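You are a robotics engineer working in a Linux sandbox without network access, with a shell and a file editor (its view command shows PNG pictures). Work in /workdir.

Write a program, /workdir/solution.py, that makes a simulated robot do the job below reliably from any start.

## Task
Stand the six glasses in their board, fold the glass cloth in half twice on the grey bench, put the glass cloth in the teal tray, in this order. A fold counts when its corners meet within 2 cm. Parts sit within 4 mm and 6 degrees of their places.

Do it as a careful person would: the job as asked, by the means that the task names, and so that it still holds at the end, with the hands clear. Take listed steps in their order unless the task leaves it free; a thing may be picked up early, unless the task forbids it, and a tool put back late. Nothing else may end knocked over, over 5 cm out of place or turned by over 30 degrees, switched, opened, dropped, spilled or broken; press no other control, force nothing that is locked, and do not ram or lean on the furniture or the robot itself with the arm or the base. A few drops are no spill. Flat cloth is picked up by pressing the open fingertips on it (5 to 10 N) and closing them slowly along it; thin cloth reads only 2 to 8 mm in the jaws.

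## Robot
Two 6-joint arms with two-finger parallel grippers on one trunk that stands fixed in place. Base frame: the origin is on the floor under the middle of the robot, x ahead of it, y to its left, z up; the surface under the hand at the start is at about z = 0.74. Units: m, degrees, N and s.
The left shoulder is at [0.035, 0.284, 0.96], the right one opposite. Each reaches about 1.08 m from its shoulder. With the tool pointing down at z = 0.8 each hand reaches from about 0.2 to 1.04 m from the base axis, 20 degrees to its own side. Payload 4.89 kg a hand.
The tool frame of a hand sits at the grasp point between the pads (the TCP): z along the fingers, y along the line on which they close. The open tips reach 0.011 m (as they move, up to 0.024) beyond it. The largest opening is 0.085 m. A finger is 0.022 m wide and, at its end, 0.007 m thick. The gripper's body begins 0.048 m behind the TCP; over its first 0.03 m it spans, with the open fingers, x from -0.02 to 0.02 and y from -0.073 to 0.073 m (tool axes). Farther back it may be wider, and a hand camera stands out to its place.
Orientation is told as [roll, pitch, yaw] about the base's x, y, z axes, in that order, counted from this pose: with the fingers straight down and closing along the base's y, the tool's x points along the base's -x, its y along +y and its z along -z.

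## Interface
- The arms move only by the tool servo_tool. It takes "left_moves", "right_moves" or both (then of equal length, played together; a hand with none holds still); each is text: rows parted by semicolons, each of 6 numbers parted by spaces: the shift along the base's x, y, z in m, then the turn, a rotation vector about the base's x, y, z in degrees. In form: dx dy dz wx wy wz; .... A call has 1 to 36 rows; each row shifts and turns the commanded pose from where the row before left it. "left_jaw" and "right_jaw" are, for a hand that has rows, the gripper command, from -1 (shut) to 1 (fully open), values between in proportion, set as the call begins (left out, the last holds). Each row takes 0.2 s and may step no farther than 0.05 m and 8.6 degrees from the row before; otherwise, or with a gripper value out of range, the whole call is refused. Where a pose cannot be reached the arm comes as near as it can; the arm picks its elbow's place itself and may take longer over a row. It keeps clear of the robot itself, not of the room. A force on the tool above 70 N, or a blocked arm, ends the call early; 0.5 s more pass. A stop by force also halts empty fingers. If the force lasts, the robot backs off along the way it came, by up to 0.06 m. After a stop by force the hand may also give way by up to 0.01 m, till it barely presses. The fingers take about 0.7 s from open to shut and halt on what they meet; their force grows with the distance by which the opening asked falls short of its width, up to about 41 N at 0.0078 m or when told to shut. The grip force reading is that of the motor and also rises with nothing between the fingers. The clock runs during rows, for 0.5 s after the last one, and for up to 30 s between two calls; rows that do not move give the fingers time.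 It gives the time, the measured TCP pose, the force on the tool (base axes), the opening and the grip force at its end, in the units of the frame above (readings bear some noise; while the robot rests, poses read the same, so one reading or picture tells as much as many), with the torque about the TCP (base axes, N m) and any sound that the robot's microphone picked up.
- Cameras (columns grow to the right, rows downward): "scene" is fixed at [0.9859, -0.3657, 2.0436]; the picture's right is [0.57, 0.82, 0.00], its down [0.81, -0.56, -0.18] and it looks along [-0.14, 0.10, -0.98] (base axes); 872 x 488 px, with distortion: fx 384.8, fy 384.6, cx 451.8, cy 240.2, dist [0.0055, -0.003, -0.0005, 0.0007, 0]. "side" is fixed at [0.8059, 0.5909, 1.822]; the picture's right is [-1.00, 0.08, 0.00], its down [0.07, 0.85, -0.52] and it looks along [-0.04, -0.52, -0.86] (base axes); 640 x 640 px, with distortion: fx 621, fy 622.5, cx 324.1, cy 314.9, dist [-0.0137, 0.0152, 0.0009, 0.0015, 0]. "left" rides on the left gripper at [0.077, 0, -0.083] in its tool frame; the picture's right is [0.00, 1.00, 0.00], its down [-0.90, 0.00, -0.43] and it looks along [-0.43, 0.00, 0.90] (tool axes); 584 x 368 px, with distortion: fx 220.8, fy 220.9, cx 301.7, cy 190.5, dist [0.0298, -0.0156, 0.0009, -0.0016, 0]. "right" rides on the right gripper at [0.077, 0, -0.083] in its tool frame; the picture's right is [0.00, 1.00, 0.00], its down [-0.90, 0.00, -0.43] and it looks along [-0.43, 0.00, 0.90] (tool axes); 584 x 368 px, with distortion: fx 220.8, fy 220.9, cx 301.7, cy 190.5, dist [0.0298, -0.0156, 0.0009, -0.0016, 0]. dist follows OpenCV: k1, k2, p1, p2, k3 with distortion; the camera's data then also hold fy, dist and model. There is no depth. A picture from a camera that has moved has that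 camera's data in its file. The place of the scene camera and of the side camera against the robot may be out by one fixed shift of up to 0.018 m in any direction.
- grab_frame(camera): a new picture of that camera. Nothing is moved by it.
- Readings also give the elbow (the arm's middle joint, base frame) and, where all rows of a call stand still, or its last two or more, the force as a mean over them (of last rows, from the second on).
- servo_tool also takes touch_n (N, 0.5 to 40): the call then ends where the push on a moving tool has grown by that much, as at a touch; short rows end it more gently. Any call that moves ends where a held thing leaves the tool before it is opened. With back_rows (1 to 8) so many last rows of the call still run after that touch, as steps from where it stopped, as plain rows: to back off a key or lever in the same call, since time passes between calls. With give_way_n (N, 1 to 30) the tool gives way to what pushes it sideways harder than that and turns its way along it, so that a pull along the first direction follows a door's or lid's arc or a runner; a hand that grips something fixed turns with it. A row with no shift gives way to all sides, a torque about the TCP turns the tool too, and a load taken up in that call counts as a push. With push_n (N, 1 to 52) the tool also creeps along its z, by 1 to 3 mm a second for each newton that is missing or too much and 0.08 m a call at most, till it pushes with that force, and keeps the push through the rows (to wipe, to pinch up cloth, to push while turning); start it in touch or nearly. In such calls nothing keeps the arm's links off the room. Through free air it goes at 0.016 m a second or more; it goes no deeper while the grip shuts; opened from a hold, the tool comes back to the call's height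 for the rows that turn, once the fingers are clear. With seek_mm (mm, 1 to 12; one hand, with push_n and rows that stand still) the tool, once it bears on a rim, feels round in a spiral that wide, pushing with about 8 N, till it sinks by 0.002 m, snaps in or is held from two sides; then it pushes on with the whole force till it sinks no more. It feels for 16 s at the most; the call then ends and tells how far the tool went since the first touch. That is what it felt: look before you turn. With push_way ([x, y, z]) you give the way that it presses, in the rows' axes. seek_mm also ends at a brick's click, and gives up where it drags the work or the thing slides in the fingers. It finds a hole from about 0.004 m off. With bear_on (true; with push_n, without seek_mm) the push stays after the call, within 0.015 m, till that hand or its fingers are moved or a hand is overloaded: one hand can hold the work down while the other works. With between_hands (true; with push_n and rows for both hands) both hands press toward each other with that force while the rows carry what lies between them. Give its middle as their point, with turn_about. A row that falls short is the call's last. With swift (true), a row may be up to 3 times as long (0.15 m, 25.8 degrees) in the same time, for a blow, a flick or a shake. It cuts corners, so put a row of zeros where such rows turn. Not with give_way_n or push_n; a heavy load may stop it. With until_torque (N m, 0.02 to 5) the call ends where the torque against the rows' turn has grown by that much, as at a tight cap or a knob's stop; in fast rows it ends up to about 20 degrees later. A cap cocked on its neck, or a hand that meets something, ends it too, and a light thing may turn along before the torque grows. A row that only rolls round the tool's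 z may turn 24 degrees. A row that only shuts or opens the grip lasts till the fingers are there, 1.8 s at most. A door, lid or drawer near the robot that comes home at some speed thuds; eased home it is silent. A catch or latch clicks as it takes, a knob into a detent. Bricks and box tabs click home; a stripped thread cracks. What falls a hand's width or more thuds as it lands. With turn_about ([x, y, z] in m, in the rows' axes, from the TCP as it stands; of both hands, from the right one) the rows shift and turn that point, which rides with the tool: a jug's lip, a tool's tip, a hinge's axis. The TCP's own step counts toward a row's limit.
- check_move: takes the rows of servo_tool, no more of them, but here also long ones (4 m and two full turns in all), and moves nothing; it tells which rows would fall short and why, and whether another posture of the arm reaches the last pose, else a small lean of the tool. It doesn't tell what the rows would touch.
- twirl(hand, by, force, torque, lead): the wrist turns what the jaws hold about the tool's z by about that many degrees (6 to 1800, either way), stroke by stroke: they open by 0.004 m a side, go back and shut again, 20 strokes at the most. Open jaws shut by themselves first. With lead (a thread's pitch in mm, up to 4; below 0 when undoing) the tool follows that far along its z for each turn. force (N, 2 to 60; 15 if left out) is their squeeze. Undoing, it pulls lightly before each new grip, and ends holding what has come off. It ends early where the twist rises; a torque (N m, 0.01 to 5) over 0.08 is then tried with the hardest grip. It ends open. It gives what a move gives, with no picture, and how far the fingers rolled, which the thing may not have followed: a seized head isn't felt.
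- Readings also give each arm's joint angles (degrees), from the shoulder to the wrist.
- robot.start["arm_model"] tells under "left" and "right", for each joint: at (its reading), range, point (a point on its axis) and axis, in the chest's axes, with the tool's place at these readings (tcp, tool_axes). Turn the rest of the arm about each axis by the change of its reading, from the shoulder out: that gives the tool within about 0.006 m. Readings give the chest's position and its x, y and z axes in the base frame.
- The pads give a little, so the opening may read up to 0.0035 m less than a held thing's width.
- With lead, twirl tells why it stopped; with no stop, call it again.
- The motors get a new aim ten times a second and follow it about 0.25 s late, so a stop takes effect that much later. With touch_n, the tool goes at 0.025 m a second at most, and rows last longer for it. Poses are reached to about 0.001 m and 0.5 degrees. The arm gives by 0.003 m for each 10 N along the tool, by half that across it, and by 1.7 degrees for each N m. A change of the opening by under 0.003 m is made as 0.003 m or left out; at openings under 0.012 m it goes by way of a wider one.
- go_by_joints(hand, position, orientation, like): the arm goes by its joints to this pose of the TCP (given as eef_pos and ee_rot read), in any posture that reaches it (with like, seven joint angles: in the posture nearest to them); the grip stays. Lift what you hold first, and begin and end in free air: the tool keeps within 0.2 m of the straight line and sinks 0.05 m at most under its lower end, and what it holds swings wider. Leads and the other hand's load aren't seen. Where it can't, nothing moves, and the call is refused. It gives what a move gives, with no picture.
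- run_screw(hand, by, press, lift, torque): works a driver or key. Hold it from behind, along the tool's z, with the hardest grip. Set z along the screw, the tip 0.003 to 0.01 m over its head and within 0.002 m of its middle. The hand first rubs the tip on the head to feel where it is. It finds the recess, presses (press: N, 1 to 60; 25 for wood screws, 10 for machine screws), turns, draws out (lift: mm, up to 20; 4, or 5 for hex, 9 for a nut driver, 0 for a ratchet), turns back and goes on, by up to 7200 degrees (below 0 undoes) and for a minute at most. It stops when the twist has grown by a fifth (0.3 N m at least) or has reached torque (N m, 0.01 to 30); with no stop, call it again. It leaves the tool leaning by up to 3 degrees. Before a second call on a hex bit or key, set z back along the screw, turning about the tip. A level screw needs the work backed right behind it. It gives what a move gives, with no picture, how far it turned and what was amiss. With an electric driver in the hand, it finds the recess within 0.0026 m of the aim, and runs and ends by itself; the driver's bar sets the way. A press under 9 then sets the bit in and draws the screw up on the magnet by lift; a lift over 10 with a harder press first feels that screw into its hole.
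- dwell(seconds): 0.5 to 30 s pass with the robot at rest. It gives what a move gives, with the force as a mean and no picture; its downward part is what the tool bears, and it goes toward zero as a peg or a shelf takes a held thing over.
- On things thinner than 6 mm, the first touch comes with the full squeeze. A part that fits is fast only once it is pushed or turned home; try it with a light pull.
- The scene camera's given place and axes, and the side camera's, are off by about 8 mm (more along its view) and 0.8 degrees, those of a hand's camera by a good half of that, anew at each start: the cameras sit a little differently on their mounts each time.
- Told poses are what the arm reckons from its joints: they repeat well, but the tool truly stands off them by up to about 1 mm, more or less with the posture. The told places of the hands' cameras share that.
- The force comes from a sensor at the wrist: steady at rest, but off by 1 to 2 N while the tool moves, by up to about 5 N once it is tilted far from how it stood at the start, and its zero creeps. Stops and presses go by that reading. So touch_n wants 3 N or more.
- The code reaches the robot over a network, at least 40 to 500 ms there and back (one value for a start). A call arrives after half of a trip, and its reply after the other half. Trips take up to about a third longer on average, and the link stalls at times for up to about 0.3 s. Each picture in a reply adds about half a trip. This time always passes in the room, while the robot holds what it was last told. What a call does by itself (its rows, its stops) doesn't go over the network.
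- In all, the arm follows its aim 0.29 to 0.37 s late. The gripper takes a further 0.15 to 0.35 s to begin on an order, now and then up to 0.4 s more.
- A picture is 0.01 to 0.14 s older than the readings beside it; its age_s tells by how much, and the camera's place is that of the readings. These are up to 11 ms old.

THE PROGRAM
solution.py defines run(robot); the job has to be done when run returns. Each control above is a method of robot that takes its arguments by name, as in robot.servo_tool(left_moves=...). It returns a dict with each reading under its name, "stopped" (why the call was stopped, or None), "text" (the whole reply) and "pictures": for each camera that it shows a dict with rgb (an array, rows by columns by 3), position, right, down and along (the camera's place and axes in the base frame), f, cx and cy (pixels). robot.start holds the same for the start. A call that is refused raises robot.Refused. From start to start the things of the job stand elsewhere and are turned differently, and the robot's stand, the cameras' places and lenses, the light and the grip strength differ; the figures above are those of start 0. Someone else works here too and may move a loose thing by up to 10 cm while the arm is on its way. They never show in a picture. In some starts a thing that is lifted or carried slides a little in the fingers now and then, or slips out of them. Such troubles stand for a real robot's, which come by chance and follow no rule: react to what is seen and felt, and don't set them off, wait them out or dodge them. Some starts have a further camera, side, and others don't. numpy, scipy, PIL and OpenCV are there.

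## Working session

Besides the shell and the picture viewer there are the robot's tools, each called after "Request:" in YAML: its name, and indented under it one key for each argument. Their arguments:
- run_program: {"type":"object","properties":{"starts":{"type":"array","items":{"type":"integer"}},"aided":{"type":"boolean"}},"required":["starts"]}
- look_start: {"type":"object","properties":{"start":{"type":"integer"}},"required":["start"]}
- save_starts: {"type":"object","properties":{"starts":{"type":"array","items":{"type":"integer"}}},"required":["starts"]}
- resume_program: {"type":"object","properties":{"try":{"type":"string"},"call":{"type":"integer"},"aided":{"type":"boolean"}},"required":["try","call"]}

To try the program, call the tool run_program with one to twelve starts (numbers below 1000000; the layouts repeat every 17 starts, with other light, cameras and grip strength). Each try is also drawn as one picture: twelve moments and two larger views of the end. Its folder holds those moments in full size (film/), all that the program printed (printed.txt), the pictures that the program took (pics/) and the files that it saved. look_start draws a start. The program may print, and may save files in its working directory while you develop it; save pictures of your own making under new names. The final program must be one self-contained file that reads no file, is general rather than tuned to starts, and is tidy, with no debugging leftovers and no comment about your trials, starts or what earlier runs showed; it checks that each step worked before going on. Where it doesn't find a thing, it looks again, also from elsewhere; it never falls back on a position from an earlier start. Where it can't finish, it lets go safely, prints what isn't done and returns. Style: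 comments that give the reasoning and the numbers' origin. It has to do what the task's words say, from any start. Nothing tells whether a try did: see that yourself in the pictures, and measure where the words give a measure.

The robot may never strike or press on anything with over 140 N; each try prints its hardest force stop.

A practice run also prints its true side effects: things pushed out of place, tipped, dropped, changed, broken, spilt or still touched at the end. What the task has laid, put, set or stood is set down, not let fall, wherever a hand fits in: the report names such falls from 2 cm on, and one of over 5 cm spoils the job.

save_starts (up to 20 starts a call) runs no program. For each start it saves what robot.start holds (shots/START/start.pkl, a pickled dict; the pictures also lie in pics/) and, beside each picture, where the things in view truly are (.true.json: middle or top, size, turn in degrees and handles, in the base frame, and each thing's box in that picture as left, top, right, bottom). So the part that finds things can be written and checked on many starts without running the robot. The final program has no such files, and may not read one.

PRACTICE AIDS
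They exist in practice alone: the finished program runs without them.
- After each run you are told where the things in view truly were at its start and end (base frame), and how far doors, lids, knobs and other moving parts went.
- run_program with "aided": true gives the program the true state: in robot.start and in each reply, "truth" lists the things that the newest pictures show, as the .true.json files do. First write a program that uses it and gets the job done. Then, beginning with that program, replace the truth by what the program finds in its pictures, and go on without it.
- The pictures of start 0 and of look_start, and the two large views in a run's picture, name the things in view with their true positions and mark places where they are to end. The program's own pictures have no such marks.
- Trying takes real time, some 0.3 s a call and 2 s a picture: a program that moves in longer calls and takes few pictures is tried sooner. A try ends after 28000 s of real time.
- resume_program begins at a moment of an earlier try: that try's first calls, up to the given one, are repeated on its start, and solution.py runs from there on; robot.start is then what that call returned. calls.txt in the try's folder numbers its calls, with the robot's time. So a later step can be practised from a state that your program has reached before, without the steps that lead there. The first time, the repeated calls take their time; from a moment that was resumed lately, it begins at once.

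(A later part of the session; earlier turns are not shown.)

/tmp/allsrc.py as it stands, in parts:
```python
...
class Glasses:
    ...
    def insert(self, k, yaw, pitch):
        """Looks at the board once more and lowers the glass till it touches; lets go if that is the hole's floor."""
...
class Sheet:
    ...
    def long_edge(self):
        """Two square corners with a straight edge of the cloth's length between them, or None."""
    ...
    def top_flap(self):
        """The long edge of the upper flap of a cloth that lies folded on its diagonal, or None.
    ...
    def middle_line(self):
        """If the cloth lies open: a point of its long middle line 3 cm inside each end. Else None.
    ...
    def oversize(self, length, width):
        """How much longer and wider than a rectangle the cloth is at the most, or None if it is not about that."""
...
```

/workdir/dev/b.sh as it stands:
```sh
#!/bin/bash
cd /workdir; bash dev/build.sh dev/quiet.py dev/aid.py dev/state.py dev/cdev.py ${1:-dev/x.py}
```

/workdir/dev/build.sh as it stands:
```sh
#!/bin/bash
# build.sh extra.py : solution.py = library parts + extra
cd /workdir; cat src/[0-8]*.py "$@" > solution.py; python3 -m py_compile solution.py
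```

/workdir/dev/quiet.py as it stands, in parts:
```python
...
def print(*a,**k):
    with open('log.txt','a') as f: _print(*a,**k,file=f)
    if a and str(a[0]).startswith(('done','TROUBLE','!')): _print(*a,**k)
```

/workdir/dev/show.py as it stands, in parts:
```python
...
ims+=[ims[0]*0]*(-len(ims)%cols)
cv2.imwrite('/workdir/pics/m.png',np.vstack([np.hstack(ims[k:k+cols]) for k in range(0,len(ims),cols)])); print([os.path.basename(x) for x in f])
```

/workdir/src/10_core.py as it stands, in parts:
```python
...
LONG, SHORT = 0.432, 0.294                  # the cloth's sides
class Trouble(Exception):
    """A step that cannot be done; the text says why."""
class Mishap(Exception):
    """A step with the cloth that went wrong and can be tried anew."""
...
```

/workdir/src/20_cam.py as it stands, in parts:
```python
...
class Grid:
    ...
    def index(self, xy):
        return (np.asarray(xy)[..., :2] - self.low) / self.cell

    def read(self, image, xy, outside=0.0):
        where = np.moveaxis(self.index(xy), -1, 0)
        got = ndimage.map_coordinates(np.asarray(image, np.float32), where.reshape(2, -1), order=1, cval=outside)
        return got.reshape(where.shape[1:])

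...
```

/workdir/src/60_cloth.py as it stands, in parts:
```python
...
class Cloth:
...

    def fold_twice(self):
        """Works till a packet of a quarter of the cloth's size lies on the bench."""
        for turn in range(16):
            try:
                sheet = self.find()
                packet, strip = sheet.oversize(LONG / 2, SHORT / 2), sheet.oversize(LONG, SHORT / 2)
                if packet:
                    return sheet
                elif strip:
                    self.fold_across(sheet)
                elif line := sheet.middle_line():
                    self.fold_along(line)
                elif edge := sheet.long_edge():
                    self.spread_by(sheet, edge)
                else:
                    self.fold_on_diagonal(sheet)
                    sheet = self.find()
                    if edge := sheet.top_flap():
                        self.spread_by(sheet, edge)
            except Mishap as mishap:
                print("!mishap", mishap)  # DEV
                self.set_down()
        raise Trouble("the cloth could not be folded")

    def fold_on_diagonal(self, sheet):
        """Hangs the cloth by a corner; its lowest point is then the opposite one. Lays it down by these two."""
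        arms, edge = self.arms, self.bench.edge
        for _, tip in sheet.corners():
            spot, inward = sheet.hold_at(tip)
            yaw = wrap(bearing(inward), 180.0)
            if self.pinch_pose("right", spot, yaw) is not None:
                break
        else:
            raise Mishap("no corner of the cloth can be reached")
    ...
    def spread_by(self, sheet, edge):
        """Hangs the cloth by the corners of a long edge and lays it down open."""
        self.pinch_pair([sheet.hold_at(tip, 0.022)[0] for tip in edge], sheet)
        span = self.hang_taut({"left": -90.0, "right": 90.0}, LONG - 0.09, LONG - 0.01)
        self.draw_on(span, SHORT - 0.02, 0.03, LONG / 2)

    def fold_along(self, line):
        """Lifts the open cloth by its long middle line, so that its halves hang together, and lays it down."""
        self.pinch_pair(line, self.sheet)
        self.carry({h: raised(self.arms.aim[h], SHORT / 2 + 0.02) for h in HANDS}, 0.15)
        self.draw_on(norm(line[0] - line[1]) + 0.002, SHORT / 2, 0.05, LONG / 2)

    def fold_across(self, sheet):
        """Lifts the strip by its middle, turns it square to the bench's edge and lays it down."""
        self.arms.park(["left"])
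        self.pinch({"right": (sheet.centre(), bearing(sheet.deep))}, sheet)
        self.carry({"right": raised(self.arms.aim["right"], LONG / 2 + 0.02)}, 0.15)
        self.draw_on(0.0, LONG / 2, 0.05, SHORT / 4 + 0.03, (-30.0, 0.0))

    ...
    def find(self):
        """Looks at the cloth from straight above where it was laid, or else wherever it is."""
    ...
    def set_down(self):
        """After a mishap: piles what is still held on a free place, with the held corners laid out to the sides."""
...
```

```bash
cd /workdir; cat src/20_cam.py src/30_bench.py
```

```text
# ---------------------------------------------------------------- the cameras

class View:
    """One picture of a hand's camera, with the camera's place and the picture's colours.

    Colours are told as tints, logarithms of ratios of the channels against those of the bench's grey.
    Shade does not change them: wood reads yellow above 0.6, the cloth about 0.12, a glass about -0.15,
    and the tray reads red far below 0.
    """

    def __init__(self, hand, picture, tool, opening):
        self.hand, self.tool, self.opening = hand, tool, opening
        self.rgb = cv2.GaussianBlur(np.asarray(picture["rgb"])[..., :3].astype(np.float32), (0, 0), 0.6)
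        self.focal = np.array([picture["f"], picture.get("fy", picture["f"])], float)
        self.centre = np.array([picture["cx"], picture["cy"]], float)
        self.dist = np.array(picture.get("dist", np.zeros(5)), float)
        self.told_place = np.array(picture["position"], float)
        told = np.stack([picture["right"], picture["down"], picture["along"]], 1)
        self.told_axes = Rotation.from_matrix(told).as_matrix()
        self.set_mount(np.zeros(6))

    def set_mount(self, mount):
        """Corrects the told place by a shift (m) and a turn (radians) in the camera's axes."""
        self.place = self.told_place + self.told_axes @ mount[:3]
        self.axes = self.told_axes @ Rotation.from_rotvec(mount[3:]).as_matrix()

    def develop(self, grey):
        """Works out the tints, and the pixels that tell something: not black, not the hand's own fingers."""
        balanced = self.rgb / grey
        log = np.log(balanced + 4.0)
        self.yellow = (log[..., 0] + log[..., 1]) / 2 - log[..., 2]
        self.red = log[..., 0] - log[..., 1]
        self.light = balanced.mean(2) / np.percentile(balanced.mean(2), 75)
        self.unhidden = np.ones(self.light.shape, bool)
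        self.unhidden[int(0.89 * len(self.light)):] = False         # the palm fills the lowest tenth
        self.clear = self.unhidden & (cv2.GaussianBlur(self.light, (0, 0), 1.0) > 0.2)
        for box in finger_boxes(self.opening):
            self.hide(self.tool[:3] + np.array(list(itertools.product(*box))) @ axes(self.tool).T)

    def hide(self, vertices, margin=4):
        """Takes the pixels of a convex body, and a margin round it, out of those that count."""
        body = np.zeros(self.light.shape, np.uint8)
        cv2.fillConvexPoly(body, cv2.convexHull(self.project(vertices).astype(np.int32)), 1)
        self.unhidden &= cv2.dilate(body, np.ones((2 * margin + 1,) * 2, np.uint8)) == 0
        self.clear &= self.unhidden

    def project(self, points):
        """Pixels of points; those behind the camera or far outside its field go off the picture."""
        q = (np.asarray(points, float) - self.place) @ self.axes
        depth = np.maximum(q[..., 2], 1e-6)
        x, y = np.clip(q[..., 0] / depth, -9, 9), np.clip(q[..., 1] / depth, -9, 9)
        r2 = np.minimum(x * x + y * y, 3.0)             # the lens model holds to the picture's corners
        k1, k2, p1, p2, k3 = self.dist
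        radial = 1 + r2 * (k1 + r2 * (k2 + r2 * k3))
        pixel = np.stack([x * radial + 2 * p1 * x * y + p2 * (r2 + 2 * x * x),
                          y * radial + p1 * (r2 + 2 * y * y) + 2 * p2 * x * y], -1) * self.focal + self.centre
        return np.where(q[..., 2:] > 1e-3, pixel, -1000.0)

    def shadow(self, points, z=TOP):
        """Where the lines of sight through points meet the level plane at height z."""
        ray = np.asarray(points, float) - self.place
        return self.place[:2] + ray[..., :2] * (z - self.place[2]) / np.minimum(ray[..., 2:], -1e-3)

    @staticmethod
    def sample(image, pixels):
        """Values of an image at pixels; zero off the picture."""
        pixels = np.asarray(pixels, np.float32)
        flat = pixels.reshape(-1, 2)
        count = len(flat)
        flat = np.vstack([flat, np.zeros((1024 - count % 1024, 2), np.float32)]).reshape(-1, 1024, 2)
        got = cv2.remap(np.asarray(image, np.float32), flat, None, cv2.INTER_LINEAR)
        return got.reshape((-1,) + image.shape[2:])[:count].reshape(pixels.shape[:-1] + image.shape[2:])


class Grid:
    """Square cells on a level plane; a map on it has x down its rows and y along its columns."""

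    def __init__(self, low, high, cell):
        self.low, self.cell = np.array(low, float), cell
        self.shape = tuple(np.ceil((np.array(high) - self.low) / cell).astype(int))
        self.xy = np.moveaxis(np.indices(self.shape), 0, -1) * cell + self.low

    def index(self, xy):
        return (np.asarray(xy)[..., :2] - self.low) / self.cell

    def read(self, image, xy, outside=0.0):
        where = np.moveaxis(self.index(xy), -1, 0)
        got = ndimage.map_coordinates(np.asarray(image, np.float32), where.reshape(2, -1), order=1, cval=outside)
        return got.reshape(where.shape[1:])

    def peak(self, image):
        return self.xy[np.unravel_index(np.argmax(image), self.shape)]

    def fill(self, polygon):
        mask = np.zeros(self.shape, np.uint8)
        cv2.fillPoly(mask, [np.round(self.index(polygon)[:, ::-1] * 16).astype(np.int32)], 1, shift=4)
        return mask.astype(bool)

    def depth(self, mask):
        """The distance to a mask's border: above zero inside it, below zero outside."""
        if mask.all() or not mask.any():
            return np.where(mask, 1.0, -1.0)
        return (ndimage.distance_transform_edt(mask) - ndimage.distance_transform_edt(~mask)) * self.cell

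    def mosaic(self, views, image_of, z, valid_of=lambda view: view.clear):
        """The mean of the views' images on the plane at height z, and the cells that any of them saw."""
        total, weight = np.zeros(self.shape), np.zeros(self.shape)
        points = at(self.xy, z)
        for view in views:
            pixels = view.project(points)
            # A view counts by the pixels that it spends on a cell.
            share = (view.sample(valid_of(view), pixels) > 0.99) / np.linalg.norm(points - view.place, axis=2) ** 3
            total += share * view.sample(image_of(view), pixels)
            weight += share
        return total / np.maximum(weight, 1e-9), weight > 0


class Eyes:
    """Takes the pictures, and keeps each camera's mount and the colour that it gives the bench."""

    # The middle of what the fingers leave free lies 10 degrees from the tool's axis.
    SIGHT = np.array([-math.sin(math.radians(10)), 0.0, math.cos(math.radians(10))])

    def __init__(self, arms):
        self.arms = arms
        self.mount = {h: np.zeros(6) for h in HANDS}
        self.grey = {}

    def look(self, hand):
        picture = self.arms.robot.grab_frame(camera=hand)["pictures"][hand]
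        view = View(hand, picture, self.arms.measured(hand), self.arms.width(hand))
        view.set_mount(self.mount[hand])
        if hand not in self.grey:
            # The bench fills most of what lies before the robot, so the median is its colour.
            pixels = view.project(at(Grid((0.6, -0.4), (1.05, 0.4), 0.005).xy, TOP))
            rgb = view.sample(view.rgb, pixels).reshape(-1, 3)
            rgb = rgb[rgb.mean(1) > 0.5 * np.percentile(rgb.mean(1), 90)]
            self.grey[hand] = np.median(rgb / rgb.mean(1, keepdims=True), axis=0).astype(np.float32)
        view.develop(self.grey[hand])
        return view

    def viewpoint(self, hand, target, distance, yaw, slant=(0.0, 0.0)):
        """A pose that shows a point: from straight above, or aslant and from farther where the reach asks it."""
        for farther in np.arange(0.0, 0.5, 0.05):
            p = self.arms.linkage[hand].eased(target, CAMERA + (distance + farther) * self.SIGHT, yaw,
                                              np.asarray(slant) - 10 * heading(yaw), 36)
            if p is not None:
                return p
        return None

    def look_at(self, hand, target, distance, yaw=None, slant=(0.0, 0.0)):
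        """Takes a camera over a point and looks; it keeps to the yaw, or its own, unless another shows it better."""
        wanted = self.arms.aim[hand][5] if yaw is None else yaw
        ideal = np.asarray(target) - distance * swing(slant).apply([0.0, 0.0, -1.0])
        poses = [self.viewpoint(hand, target, distance, wanted + turn, slant) for turn in range(-180, 181, 30)]
        poses = [p for p in poses if p is not None]
        if not poses:
            raise Trouble("the %s camera cannot be brought to look at %s" % (hand, np.round(target, 2)))
        per_degree = 0.0002 if yaw is None else 0.002
        best = min(poses, key=lambda p: norm(p[:3] + axes(p) @ CAMERA - ideal) + per_degree * abs(p[5] - wanted))
        self.arms.travel({hand: best}, {hand: OPEN})
        return self.look(hand)


# ---------------------------------------------------------------- fitting a body's outline to pictures

def outline_of(view, vertices):
    """Points on the outline of a convex body in a view: each as a mix of the vertices, its pixel and its normal."""
    flat = view.shadow(vertices)
    hull = cv2.convexHull(flat.astype(np.float32), returnPoints=False)[:, 0]
    hull = np.append(hull, hull[0])
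    lengths = np.concatenate([[0.0], np.cumsum(np.linalg.norm(np.diff(flat[hull], axis=0), axis=1))])
    every = 3.0 * norm(at(flat.mean(0), TOP) - view.place) / view.focal[0]      # about three pixels
    marks = np.interp(np.arange(every / 2, lengths[-1], every), lengths, np.arange(len(hull)))
    side, part = marks.astype(int), (marks % 1)[:, None]
    first, second = np.eye(len(vertices))[hull[side]], np.eye(len(vertices))[hull[side + 1]]
    mix = first * (1 - part) + second * part
    pixels = view.project(mix @ vertices)
    along = view.project((mix + 0.01 * (second - first)) @ vertices) - pixels
    along /= np.maximum(np.linalg.norm(along, axis=1, keepdims=True), 1e-9)
    return mix, pixels, np.stack([-along[:, 1], along[:, 0]], 1)


def best_shift(views, vertices, tint_of, span):
    """Tries a body all over a square of the plane; gives how well its outline fits at best, and the shift."""
    shifts = at(Grid((-span, -span), (span + 0.001, span + 0.001), 0.004).xy.reshape(-1, 2), 0.0)
    total, count = np.zeros(len(shifts)), 10.0
    for view in views:
        mix, _, normals = outline_of(view, vertices)
        pixels = view.project(mix @ vertices + shifts[:, None])
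        probes = np.stack([pixels - 2.5 * normals, pixels + 2.5 * normals])
        inner, outer = view.sample(cv2.GaussianBlur(tint_of(view), (0, 0), 1.2), probes)
        valid = view.sample(view.clear, probes).min(0) > 0.99
        total += np.sum(valid * np.clip((inner - outer) / 0.07, -1.0, 1.0), axis=1)
        count += valid.sum(1)
    best = np.argmax(total / count)
    return (total / count)[best], shifts[best]


def outline_steps(view, vertices, tint_of, reach):
    """Looks for the step in tint across the outline of a convex body, up to reach pixels to either side.

    tint_of(view) is higher on the body than round it. It gives, for the points of the outline that the view
    shows: their mix of the vertices, their outward normals, the pixels of the strongest step, and its height.
    """
    mix, pixels, normals = outline_of(view, vertices)
    along = normals[:, ::-1] * [1, -1]
    offsets = np.arange(-reach - 3, reach + 3.01, 0.5)
    probes = (pixels[:, None, None] + offsets[:, None, None] * normals[:, None, None]
              + np.array([-1.5, 0.0, 1.5])[:, None] * along[:, None, None])
    valid = view.sample(view.clear, probes).min(2) > 0.99
    # The slope of a smoothed profile, scaled so that a sharp step gives its height.
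    steps = -2.5 * math.sqrt(2 * math.pi) * ndimage.gaussian_filter1d(
        view.sample(tint_of(view), probes).mean(2), 2.5, axis=1, order=1, mode="nearest")
    valid = ndimage.minimum_filter1d(valid, 11, axis=1)
    best = np.argmax(np.where(valid, steps, -1.0)[:, 6:-6], axis=1) + 6
    rows = np.arange(len(best))
    before, here, after = (steps[rows, best + k] for k in (-1, 0, 1))
    fine = np.clip((after - before) / np.maximum(2 * (2 * here - before - after), 1e-9), -1, 1)
    shown = valid[:, len(offsets) // 2] & (np.abs(normals).sum(1) > 0.5)
    found = pixels + (offsets[best] + 0.5 * fine)[:, None] * normals
    return mix[shown], normals[shown], found[shown], here[shown]


def fit_outline(views, body, guess, spread, tint_of, least_step, reaches):
    """Moves the numbers of body(numbers) -> vertices till its outline lies on the steps in all views.

    spread is how far each number may well be off its guess. It gives the numbers and the share of the
    visible outline that lies on a step; that share is 0 if little of the outline is in view.
    """
    guess, spread = np.asarray(guess, float), np.asarray(spread, float)
    change = np.zeros(len(guess))
    for reach in reaches:
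        found = [outline_steps(view, body(guess + change * spread), tint_of, reach) for view in views]
        strong = np.concatenate([steps for _, _, _, steps in found]) > least_step

        def misses(change):
            vertices = body(guess + change * spread)
            return np.concatenate([np.sum((view.project(mix @ vertices) - pixels) * normals, axis=1)
                                   for view, (mix, normals, pixels, _) in zip(views, found)])

        if strong.sum() < 8:
            return guess, 0.0
        change = least_squares(lambda c: np.r_[misses(c)[strong], 0.5 * c], change, loss="cauchy",
                               f_scale=max(0.6, reach / 4)).x
    return guess + change * spread, float(np.mean(strong & (np.abs(misses(change)) < 1.5)))


# ---------------------------------------------------------------- what is on the bench

def box_vertices(place, size):
    corners = rectangle(place, size)
    return np.vstack([at(corners, TOP), at(corners, TOP + size[2])])


def holes_of(place):
    along = heading(place[2])
    return [place[:2] + HOLE_PITCH * (i * along + j * across(along)) for i in (-1, 0, 1) for j in (-0.5, 0.5)]


def circle(radius):
    return radius * np.array([heading(a) for a in range(0, 360, 12)])


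def wooden(view):
    return view.yellow


def teal(view):
    return -view.red


def glassy(view):
    return -view.yellow


def fit_board(views, guess, reaches=(16, 8, 4, 3)):
    return fit_outline(views, lambda p: box_vertices(p, BOARD), guess, (0.02, 0.02, 8.0), wooden, 0.2, reaches)


def glass_vertices(middle, lean=(0.0, 0.0), part=1.0):
    """A glass, or that part of it next to the rim, as a cone: by its middle and the way its mouth leans."""
    cone = np.vstack([at(circle(RIM_RADIUS), GLASS_HEIGHT / 2),
                      at(circle(RIM_RADIUS + part * (FOOT_RADIUS - RIM_RADIUS)), GLASS_HEIGHT * (0.5 - part))])
    return middle + swing(-np.asarray(lean)).apply(cone)


def fit_rim(views, xy, foot=TOP, span=0.0):
    """A standing glass within span of xy, by its top quarter: lower down the wall mirrors the bench."""
    collar = glass_vertices((0.0, 0.0, foot + GLASS_HEIGHT / 2), part=0.25)
    xy = xy + best_shift(views, collar + at(xy, 0.0), glassy, span)[1][:2]
    return fit_outline(views, lambda p: collar + at(p, 0.0), xy, (0.02, 0.02), glassy, 0.03, (5, 3))


class Bench:
    """Where the bench's edges, the board and the tray are, and maps of what lies between them."""

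    def __init__(self, arms, eyes):
        self.arms, self.eyes = arms, eyes
        self.grid = Grid((0.25, -0.85), (1.35, 0.8), 0.004)
        self.edge = self.left = self.board = self.tray = None

    def survey(self):
        """The first look round: finds the furniture, then how each camera truly sits on its mount."""
        views = []
        for aside in (0.28, 0.18, 0.38):
            views += self.overview(HANDS, aside)
            if self.find_edges(views) and self.find_board(views) and self.find_tray(views):
                break
        else:
            raise Trouble("the bench, the board and the tray were not all found")
        self.arms.park(["left"])
        self.tray = self.calibrate("right", views, self.tray, TRAY, teal, 0.3)
        self.arms.park(["right"])
        self.board = self.calibrate("left", views, self.board, BOARD, wooden, 0.2)
        self.find_edges(views)

    def overview(self, hands, aside=0.28):
        """Pictures from 0.45 m up, each hand over its own half of the bench, near and far."""
        views = []
        for x in (0.62, 0.92):
            self.arms.travel({h: self.eyes.viewpoint(h, (x, aside * SIDE[h], TOP), 0.45, 0.0, (12.0, 0.0))
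                              for h in hands}, {h: OPEN for h in hands})
            views += [self.eyes.look(h) for h in hands]
        return views

    def calibrate(self, hand, overviews, place, size, tint_of, distance):
        """Fits a camera's mount and a box's place together, to views of the box from all round."""
        views = [view for view in overviews if view.hand == hand]

        def body(numbers):
            self.eyes.mount[hand] = numbers[3:]
            for view in views:
                view.set_mount(numbers[3:])
            return box_vertices(numbers[:3], size)

        for _ in range(2):
            for farther, yaw in ((1.0, 80.0), (1.5, 10.0), (1.1, -40.0), (1.0, -110.0)):
                views.append(self.eyes.look_at(hand, at(place, TOP + size[2]), distance * farther, yaw))
            # The description gives a hand's camera 4 to 5 mm and about half a degree of error.
            numbers, share = fit_outline(views, body, np.r_[place, np.zeros(6)],
                                         [0.02, 0.02, 8.0] + [0.004] * 3 + [0.008] * 3, tint_of, 0.2, (16, 8, 4, 3))
            print("calibrated", hand, numbers, share)  # DEV
            if share > 0.7:
                return numbers[:3]
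            views = self.overview([hand])
            place = self.find_rectangle(views, tint_of, size)
            if place is None:
                break
        raise Trouble("the %s camera could not be calibrated" % hand)

    def find_edges(self, views):
        """The bench's near and left edges: where the dark floor ends. The robot stands square to it."""
        light, seen = self.grid.mosaic(views, lambda v: v.light, TOP, lambda v: v.unhidden)
        x, y = self.grid.xy[:, 0, 0], self.grid.xy[0, :, 1]
        seen = ndimage.minimum_filter(seen, 7)

        def strongest(axis, sign, ticks, strip):
            slope = np.where(seen, sign * ndimage.gaussian_filter(light, 1.0, order=(1 - axis, axis)), 0.0)
            profile = np.median(np.compress(strip, slope, 1 - axis), 1 - axis) * (ticks > 0.3) * (ticks < 0.75)
            k = int(np.argmax(profile))
            if profile[k] < 0.015:
                return None
            # The light top bleeds into the dark floor by about 7 mm.
            return float(np.average(ticks[k - 2:k + 3], weights=np.maximum(profile[k - 2:k + 3], 0.0))) + 0.007 * sign

        self.edge = strongest(0, 1, x, np.abs(y) < 0.4)
        if self.edge is not None:
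            self.left = strongest(1, -1, y, (x > self.edge + 0.05) & (x < self.edge + 0.45))
        return self.edge is not None and self.left is not None

    def top(self, margin=0.0, grid=None):
        """The cells of the bench top."""
        middle = (self.edge + BENCH[0] / 2, self.left - BENCH[1] / 2, 0.0)
        return (grid or self.grid).fill(rectangle(middle, np.array(BENCH) - 2 * margin))

    def find_rectangle(self, views, tint_of, size):
        """The place of a box that is strongly tinted and has none of that tint round it, or None."""
        evidence = self.grid.mosaic(views, lambda v: np.clip(tint_of(v) / 0.1 - 3, -1, 1), TOP + size[2])[0]
        evidence = np.where(self.top(), evidence, -1.0)
        stamp = Grid((-0.224, -0.224), (0.226, 0.226), self.grid.cell)
        best = (0.0, None)
        for angle in range(-90, 90, 3):
            inside = stamp.fill(rectangle((0, 0, angle), size))
            ring = stamp.fill(rectangle((0, 0, angle), np.array(size) + 0.05)) & ~inside
            score = cv2.filter2D(evidence, -1, (inside / inside.sum() - ring / ring.sum()) / 2)
            if score.max() > best[0]:
                best = (score.max(), np.r_[self.grid.peak(score), angle])
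        print("rectangle %.2f" % best[0])  # DEV
        # 1 is a perfect match; bare bench gives 0, and the board with all its glasses 0.5.
        if best[0] < 0.3:
            return None
        return fit_outline(views, lambda p: box_vertices(p, size), best[1], (0.02, 0.02, 8.0), tint_of, 0.2, (8, 4))[0]

    def find_board(self, views):
        self.board = self.find_rectangle(views, wooden, BOARD)
        return self.board is not None

    def find_tray(self, views):
        self.tray = self.find_rectangle(views, teal, TRAY)
        return self.tray is not None

    def glass_spots(self, views):
        """Places on the bench that are bluer than what is round them, as a glass is; the clearest first."""
        def bluish(view):
            return np.clip(-view.yellow, -0.01, 0.1) * (ndimage.minimum_filter(view.red, 7) > -0.25)

        # The tray and the wall behind it are bluish too, so the search ends there.
        tint = self.grid.mosaic(views, bluish, TOP + 0.04)[0] * self.top(-0.01) * (self.grid.xy[..., 1] > self.tray[1])
        score = ndimage.gaussian_filter(tint, 2.5) - ndimage.gaussian_filter(tint, 8.0)
        spots = []
        # From straight above a glass scores only about 0.02; bare bench stays under 0.007.
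        while score.max() > 0.009 and len(spots) < 12:
            spots.append(self.grid.peak(score))
            score[np.linalg.norm(self.grid.xy - spots[-1], axis=2) < 0.045] = 0.0
        return spots

    def cloth_map(self, views, grid, z):
        """How much each cell looks like cloth (0 to 1), and which cells were seen."""
        def creamy(view):
            # Where the picture is burnt out the tint is lost; nothing but the cloth is that light.
            return np.maximum(np.clip(view.yellow / 0.115, 0.0, 1.0), (view.rgb.max(2) > 248) & (view.light > 1.2))

        likeness, seen = grid.mosaic(views, creamy, z)
        beside_board = ~grid.fill(rectangle(self.board, np.array(BOARD) + 0.03))
        return likeness * self.top(-0.004, grid) * beside_board, seen


def largest_patch(mask):
    labels, count = ndimage.label(mask)
    if not count:
        return mask
    return ndimage.binary_fill_holes(labels == 1 + np.argmax(np.bincount(labels.ravel())[1:]))
```

```bash
cd /workdir; bash dev/b.sh; cat dev/aid.py; cat dev/quiet.py
```

```text
import time, json, pickle
np.set_printoptions(precision=4,suppress=True,linewidth=200)
class Spy:
    """dev only: passes calls on, keeps the truth, logs"""
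    def __init__(s,r):
        s.r=r; s.start=r.start; s.Refused=r.Refused; s.T={}; s.last=[]; s.note(r.start); s.t0=time.time(); s.n=0; s.t=r.start.get('t') or 0
    def note(s,o):
        if o.get('truth'):
            s.last=o['truth']
            for t in o['truth']: s.T[t['name']]=t
    def __getattr__(s,n):
        f=getattr(s.r,n)
        def g(**k):
            o=f(**k); s.note(o); s.n+=1; s.t=o.get('t') or s.t
            if o.get('stopped') and 'as much as was asked' not in o['stopped']: print('   [%d t=%.1f]'%(s.n,s.t),'STOP',o['stopped'][:90])
            snd=[l[:140] for l in o.get('text','').split('\n') if 'sound' in l or 'heard' in l or 'short' in l or 'could not' in l]
            if snd: print('   [%d]'%s.n,snd)
            return o
        return g
    def things(s,name): return [t for t in s.last if t['name']==name]
_look=Eyes.look
def _logged(self,hand):
    v=_look(self,hand); r=self.arms.robot
    with open('looks.jsonl','a') as f: f.write(json.dumps(dict(n=r.n,t=r.t,hand=hand,tool=v.tool.tolist(),opening=v.opening,mount=list(self.mount[hand]),grey=self.grey[hand].tolist(),truth=r.last))+'\n')
    return v
Eyes.look=_logged

_print=print
def print(*a,**k):
    with open('log.txt','a') as f: _print(*a,**k,file=f)
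    if a and str(a[0]).startswith(('done','TROUBLE','!')): _print(*a,**k)
```

Request:
resume_program:
  try: "040_start12"
  call: 114
  aided: true

```text
start 12: the program ran to its end; ended at 242 s after 29 calls; force stops 0; side effects: none; picture: runs/042_start12/film.png
truly, at the start (base frame, m): tasting board middle [0.809, 0.263, 0.75], turned -27.0 degrees; tasting glass middle [0.522, 0.305, 0.77], turned 127.0 degrees; tasting glass middle [0.651, 0.163, 0.77], turned -5.0 degrees; tasting glass middle [0.59, -0.035, 0.77], turned -42.0 degrees; tasting glass middle [0.559, 0.206, 0.77], turned 0.0 degrees; tasting glass middle [0.699, -0.005, 0.77], turned 46.0 degrees; tasting glass middle [0.606, 0.283, 0.77], turned -37.0 degrees; glass cloth middle [0.647, -0.143, 0.761], its own corners [[0.637, -0.041, 0.75], [0.723, -0.073, 0.742], [0.672, -0.156, 0.782], [0.527, -0.256, 0.744]], 27% lying open; grey bench top [0.78, -0.15, 0.74], turned -90.0 degrees; linen tray top [0.743, -0.516, 0.744], turned -69.0 degrees; teal tray middle [0.743, -0.516, 0.752], turned -69.0 degrees
truly, at the end (base frame, m): tasting board middle [0.809, 0.263, 0.75], turned -27.0 degrees; tasting glass middle [0.766, 0.32, 0.776], turned 127.0 degrees; tasting glass middle [0.88, 0.263, 0.776], turned -5.0 degrees; tasting glass middle [0.737, 0.264, 0.776], turned -42.0 degrees; tasting glass middle [0.794, 0.234, 0.776], turned 0.0 degrees; tasting glass middle [0.852, 0.206, 0.776], turned 46.0 degrees; tasting glass middle [0.823, 0.292, 0.776], turned -34.0 degrees; glass cloth middle [0.698, -0.444, 0.757], its own corners [[0.577, -0.33, 0.741], [0.775, -0.365, 0.743], [0.65, -0.492, 0.756], [0.737, -0.456, 0.747]], 30% lying open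; grey bench top [0.78, -0.15, 0.74], turned -90.0 degrees; linen tray top [0.743, -0.516, 0.744], turned -69.0 degrees; teal tray middle [0.743, -0.516, 0.752], turned -69.0 degrees
done 29 241.9
```

```bash
cd /workdir; cat runs/042_start12/log.txt; ls runs/042_start12 runs/042_start12/pics | head -60
```

```text
[10 t=196 real=22] found [[0.637, -0.041, 0.75], [0.723, -0.073, 0.742], [0.672, -0.156, 0.782], [0.527, -0.256, 0.744]] open 0.27 top 0.801 
  oversize [-42. -15.  -2.  37.  40.  45.  44.  21.  24.] [-12.   5.  16.  20.  48.  43.  34.  34.  27.  23.  21.  24.  39. -14. -19.]
  pinch [('right', 0.0027, np.float64(7.0))]
[18 t=218 real=89] up [[0.639, -0.042, 0.751], [0.723, -0.073, 0.742], [0.754, -0.148, 0.853], [0.665, -0.211, 0.915]] open 0.14 top 0.997 
[21 t=227 real=131] ready [[0.58, -0.316, 0.741], [0.771, -0.368, 0.743], [0.526, -0.507, 0.819], [0.599, -0.506, 0.871]] open 0.25 top 0.959 
[23 t=232 real=157] laid [[0.577, -0.33, 0.741], [0.775, -0.365, 0.743], [0.65, -0.492, 0.763], [0.738, -0.455, 0.75]] open 0.29 top 0.787 
[27 t=239 real=181] END [[0.577, -0.33, 0.741], [0.775, -0.365, 0.743], [0.65, -0.492, 0.756], [0.737, -0.456, 0.747]] open 0.3 top 0.787 
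done 29 241.9
runs/042_start12:
calls.txt
film
film.png
log.txt
looks.jsonl
pics
printed.txt
solution.py

runs/042_start12/pics:
140_left.json
140_left.png
141_scene.json
141_scene.png
143_left.json
143_left.png
144_right.json
144_right.png
146_left.json
146_left.png
147_right.json
147_right.png
151_right.json
151_right.png
161_scene.json
161_scene.png
164_scene.json
164_scene.png
166_scene.json
166_scene.png
170_scene.json
170_scene.png
172_right.json
172_right.png
```

View /workdir/runs/042_start12/film.png

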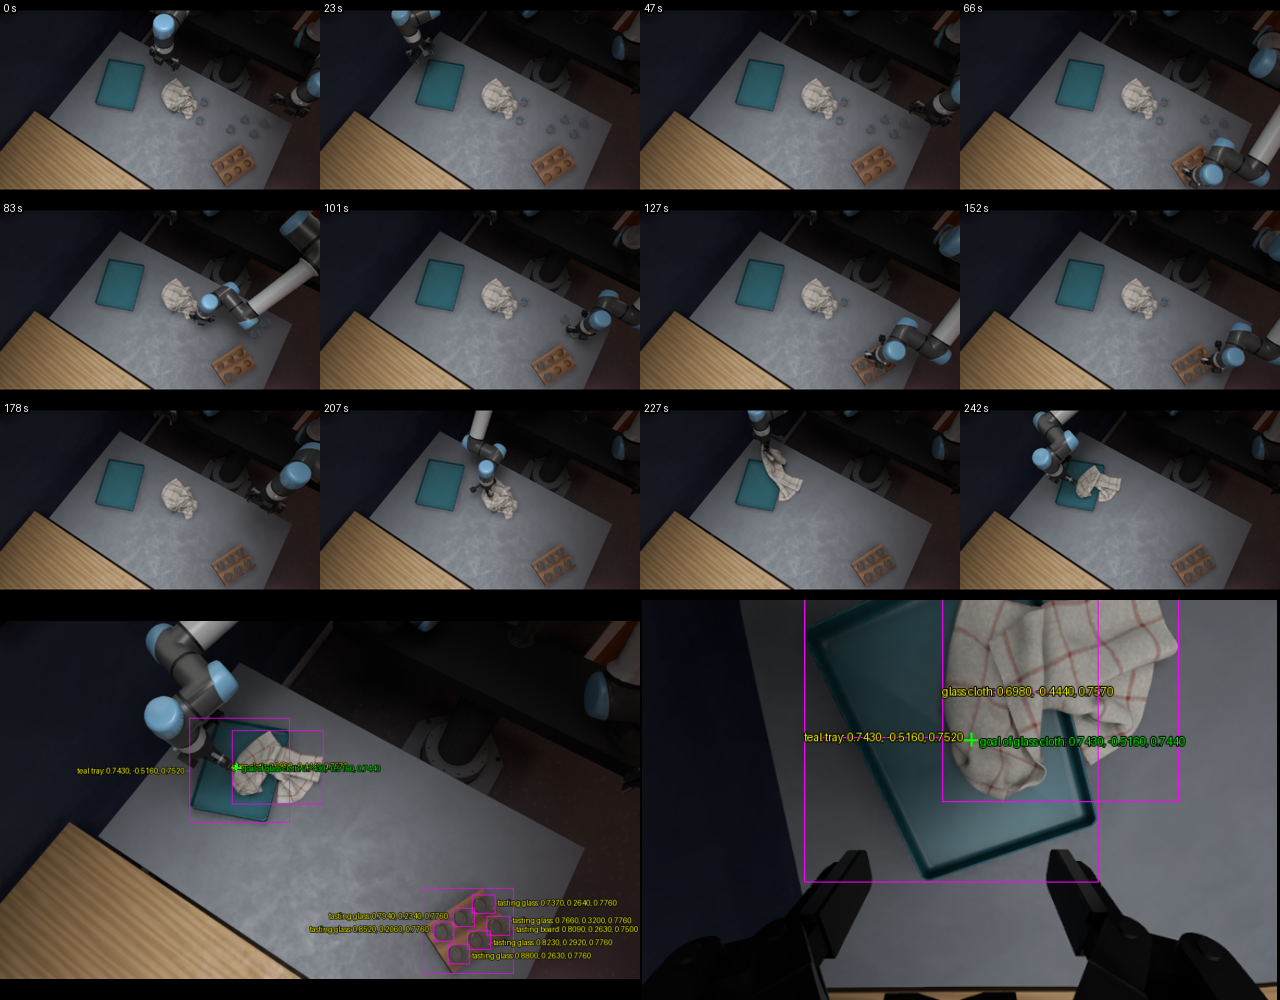

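```bash
cd /workdir; cat dev/ed.py; python3 - <<'E'
import sys; sys.path.insert(0,'dev')
s=open('src/60_cloth.py').read()
a=s.index("    def fold_twice(self):"); b=s.index("    def fold_on_diagonal")
s=s[:a]+'''    def fold_twice(self):
        """Works till a packet of a quarter of the cloth's size lies on the bench."""
        for turn in range(6):
            try:
                self.fold_along(self.spread())
                sheet = self.find()
                if not sheet.oversize(LONG, SHORT / 2):
                    raise Mishap("the first fold is askew")
                self.fold_across(sheet)
                sheet = self.find()
                if not sheet.oversize(LONG / 2, SHORT / 2):
                    raise Mishap("the second fold is askew")
                return sheet
            except Mishap as mishap:
                print("!mishap", mishap)  # DEV
                self.set_down()
        raise Trouble("the cloth could not be folded")

    def spread(self):
        """Works till the cloth lies open; gives the ends of its long middle line."""
        for turn in range(6):
            sheet = self.find()
            if line := sheet.middle_line():
                return line
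            if not (edge := sheet.long_edge()):
                self.fold_on_diagonal(sheet)
                sheet = self.find()
                edge = sheet.top_flap()
            if edge:
                self.spread_by(sheet, edge)
        raise Mishap("the cloth does not lie open")

'''+s[b:]
s=s.replace("for turn in range(6):\n            try:","for turn in range(1):\n            try:")
open('src/60_cloth.py','w').write(s)
E
bash dev/b.sh
```

```text
def sub(f,a,b):
    f='/workdir/'+f; s=open(f).read(); assert s.count(a)==1,(f,s.count(a),a); open(f,'w').write(s.replace(a,b))
def between(f,a,b,new):
    f='/workdir/'+f; s=open(f).read(); i=s.index(a); j=s.index(b,i) if b else len(s); open(f,'w').write(s[:i]+new+s[j:])
```

Request:
resume_program:
  try: "040_start12"
  call: 114
  aided: true

```text
start 12: the program ran to its end; ended at 445 s after 140 calls; force stops 0; side effects: none; picture: runs/043_start12/film.png
truly, at the start (base frame, m): tasting board middle [0.809, 0.263, 0.75], turned -27.0 degrees; tasting glass middle [0.522, 0.305, 0.77], turned 127.0 degrees; tasting glass middle [0.651, 0.163, 0.77], turned -5.0 degrees; tasting glass middle [0.59, -0.035, 0.77], turned -42.0 degrees; tasting glass middle [0.559, 0.206, 0.77], turned 0.0 degrees; tasting glass middle [0.699, -0.005, 0.77], turned 46.0 degrees; tasting glass middle [0.606, 0.283, 0.77], turned -37.0 degrees; glass cloth middle [0.647, -0.143, 0.761], its own corners [[0.637, -0.041, 0.75], [0.723, -0.073, 0.742], [0.672, -0.156, 0.782], [0.527, -0.256, 0.744]], 27% lying open; grey bench top [0.78, -0.15, 0.74], turned -90.0 degrees; linen tray top [0.743, -0.516, 0.744], turned -69.0 degrees; teal tray middle [0.743, -0.516, 0.752], turned -69.0 degrees
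truly, at the end (base frame, m): tasting board middle [0.809, 0.263, 0.75], turned -27.0 degrees; tasting glass middle [0.766, 0.32, 0.776], turned 127.0 degrees; tasting glass middle [0.88, 0.263, 0.776], turned -5.0 degrees; tasting glass middle [0.737, 0.264, 0.776], turned -42.0 degrees; tasting glass middle [0.794, 0.234, 0.776], turned 0.0 degrees; tasting glass middle [0.852, 0.206, 0.776], turned 46.0 degrees; tasting glass middle [0.823, 0.292, 0.776], turned -34.0 degrees; glass cloth middle [0.577, -0.018, 0.751], its own corners [[0.437, 0.086, 0.748], [0.511, -0.086, 0.748], [0.509, -0.082, 0.75], [0.426, -0.048, 0.757]], 31% lying open; grey bench top [0.78, -0.15, 0.74], turned -90.0 degrees; linen tray top [0.743, -0.516, 0.744], turned -69.0 degrees
!mishap the second fold is askew
TROUBLE the cloth could not be folded
done 140 444.7
```

```bash
cd /workdir; cut -c1-220 runs/043_start12/log.txt; ls runs/043_start12/pics | grep png | tr '\n' ' '
```

```text
[10 t=196 real=20] found [[0.637, -0.041, 0.75], [0.723, -0.073, 0.742], [0.672, -0.156, 0.782], [0.527, -0.256, 0.744]] open 0.27 top 0.801 
  flat? crooked 0.051 depth 0.000..0.195 width [0.    0.    0.096 0.164 0.174 0.212 0.254 0.26  0.256]
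  corner [ 0.5255 -0.259 ] [ 0.5514 -0.2459] 26.943348171514288
  pinch [('right', 0.0015, np.float64(7.8))]
[20 t=221 real=102] tail [[0.534, -0.2, 0.741], [0.457, -0.152, 0.743], [0.826, -0.289, 0.741], [0.781, -0.357, 0.946]] open 0.35 top 0.97 
  tail [ 0.4572 -0.1527] [ 0.4774 -0.1692] 101.6885494798185 0.3664243413261773
  pinch [('left', 0.0025, np.float64(8.0))]
  span 0.405 pull 0.2
  span 0.413 pull 0.4
  span 0.421 pull 0.5
  span 0.429 pull 0.5
  span 0.437 pull 0.6
  span 0.445 pull 0.4
  span 0.453 pull 0.5
  span 0.461 pull 0.7
  span 0.469 pull 0.5
  span 0.477 pull 0.7
  span 0.485 pull 0.8
  span 0.493 pull 1.1
  span 0.501 pull 1.4
  span 0.509 pull 2.2
[43 t=262 real=236] taut [[0.525, 0.005, 0.865], [0.558, 0.173, 1.043], [0.56, -0.176, 0.868], [0.537, -0.353, 1.046]] open 0.17 top 1.085 
  lane y -0.086 free 0.384 depth 0.278 of 0.278
[47 t=273 real=272] drawn [[0.513, 0.006, 0.741], [0.734, 0.171, 0.741], [0.523, -0.184, 0.743], [0.711, -0.353, 0.741]] open 0.56 top 0.772 
[52 t=281 real=284] found [[0.507, 0.014, 0.741], [0.747, 0.161, 0.741], [0.526, -0.182, 0.743], [0.738, -0.324, 0.759]] open 0.58 top 0.767 
  flaps [[[0.507, 0.018], [0.747, -0.332]], [[0.525, -0.182], [0.731, 0.172]]] [0.87 0.32] 0.424 98.59457738611206
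  pinch [('left', 0.0015, np.float64(7.9)), ('right', 0.0027, np.float64(6.7))]
  span 0.357 pull 0.2
  span 0.365 pull 0.3
  span 0.373 pull 0.3
  span 0.381 pull 0.8
  span 0.389 pull 3.2
[64 t=308 real=346] taut [[0.541, 0.142, 1.067], [0.55, 0.122, 0.804], [0.556, -0.304, 0.834], [0.532, -0.287, 1.092]] open 0.1 top 1.101 
  lane y -0.082 free 0.684 depth 0.304 of 0.304
[68 t=319 real=379] drawn [[0.746, 0.127, 0.745], [0.488, 0.117, 0.741], [0.512, -0.315, 0.741], [0.736, -0.296, 0.771]] open 0.85 top 0.78 
[73 t=327 real=391] found [[0.761, 0.127, 0.756], [0.488, 0.117, 0.741], [0.512, -0.315, 0.741], [0.799, -0.294, 0.753]] open 0.96 top 0.76 
[82 t=336 real=404] found [[0.761, 0.127, 0.756], [0.488, 0.117, 0.741], [0.512, -0.315, 0.741], [0.799, -0.294, 0.753]] open 0.96 top 0.76 
[91 t=346 real=416] found [[0.761, 0.127, 0.756], [0.488, 0.117, 0.741], [0.512, -0.315, 0.741], [0.799, -0.294, 0.753]] open 0.96 top 0.76 
  flat? crooked 0.005 depth 0.285..0.306 width [0.43  0.432 0.432 0.432 0.434 0.435 0.436 0.436 0.438]
  pinch [('left', 0.002, np.float64(7.7)), ('right', 0.0053, np.float64(8.6))]
  lane y -0.030 free 0.368 depth 0.197 of 0.197
[101 t=374 real=486] drawn gaps [-2 -8  1]@[0.514 0.19 ] [ 16 -12   1]@[ 0.509 -0.241] open 0.48 top 0.761 
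[106 t=382 real=504] found gaps [-2 -8  1]@[0.514 0.19 ] [ 15 -12   1]@[ 0.508 -0.24 ] open 0.5 top 0.756 
  oversize [ 8. 13. 13. 13. 13. 14. 16. 14. 16.] [7. 8. 8. 8. 7. 8. 8. 7. 7. 7. 7. 6. 5. 7. 2.]
  pinch [('right', 0.002, np.float64(8.8))]
  lane y -0.030 free 0.684 depth 0.266 of 0.266
[117 t=410 real=596] drawn [[0.437, 0.087, 0.748], [0.511, -0.086, 0.748], [0.509, -0.082, 0.75], [0.426, -0.048, 0.757]] open 0.31 top 0.777 
   [119] ['right hand out of reach, approached as far as the arm can: row 5 (row 5: joint 3 at its end (1 is at the shoulder); short by 0.009 m and 0.0']
[122 t=419 real=608] found [[0.437, 0.086, 0.748], [0.511, -0.086, 0.748], [0.509, -0.082, 0.75], [0.426, -0.048, 0.757]] open 0.31 top 0.777 
[131 t=432 real=626] found [[0.437, 0.086, 0.748], [0.511, -0.086, 0.748], [0.509, -0.082, 0.75], [0.426, -0.048, 0.757]] open 0.31 top 0.777 
[140 t=445 real=643] found [[0.437, 0.086, 0.748], [0.511, -0.086, 0.748], [0.509, -0.082, 0.75], [0.426, -0.048, 0.757]] open 0.31 top 0.777 
!mishap the second fold is askew
TROUBLE the cloth could not be folded
done 140 444.7
141_left.png 142_scene.png 144_left.png 145_right.png 147_left.png 148_right.png 152_right.png 163_scene.png 165_left.png 188_scene.png 192_scene.png 196_left.png 197_right.png 211_scene.png 215_scene.png 219_left.png 220_right.png 222_left.png 223_right.png 225_left.png 226_right.png 228_left.png 230_right.png 232_left.png 233_right.png 235_left.png 236_right.png 238_left.png 239_right.png 251_scene.png 255_left.png 256_right.png 268_scene.png 273_right.png 275_left.png 276_right.png 278_left.png 279_right.png 282_right.png 285_left.png 286_right.png 288_left.png 289_right.png 292_right.png 
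```

```bash
cd /workdir; cat > dev/mt.py <<'E'
#!/usr/bin/env python3
"""montage: mt.py run name... (scene pics are cropped to the bench)"""
import sys,glob,cv2,numpy as np
run=sys.argv[1]; ims=[]
for n in sys.argv[2:]:
    r=run
    if ':' in n: r,n=n.split(':')
    f=sorted(glob.glob('/workdir/runs/%s*/pics/%s*.png'%(r,n)))[0]; im=cv2.imread(f)
    if 'scene' in f: im=im[40:440,150:785]
    im=cv2.resize(im,(500,315),interpolation=cv2.INTER_AREA); cv2.putText(im,f.split('/')[-3][:11]+' '+f.split('/')[-1][:-4],(4,14),0,0.45,(0,255,255),1); ims.append(im)
while len(ims)%3: ims.append(ims[0]*0)
cv2.imwrite('/workdir/pics/m.png',np.vstack([np.hstack(ims[i:i+3]) for i in range(0,len(ims),3)]))
E
python3 dev/mt.py 043 163 165 196 197 219 220 255 256 268 273 282 292
```

```text
(no output)
```

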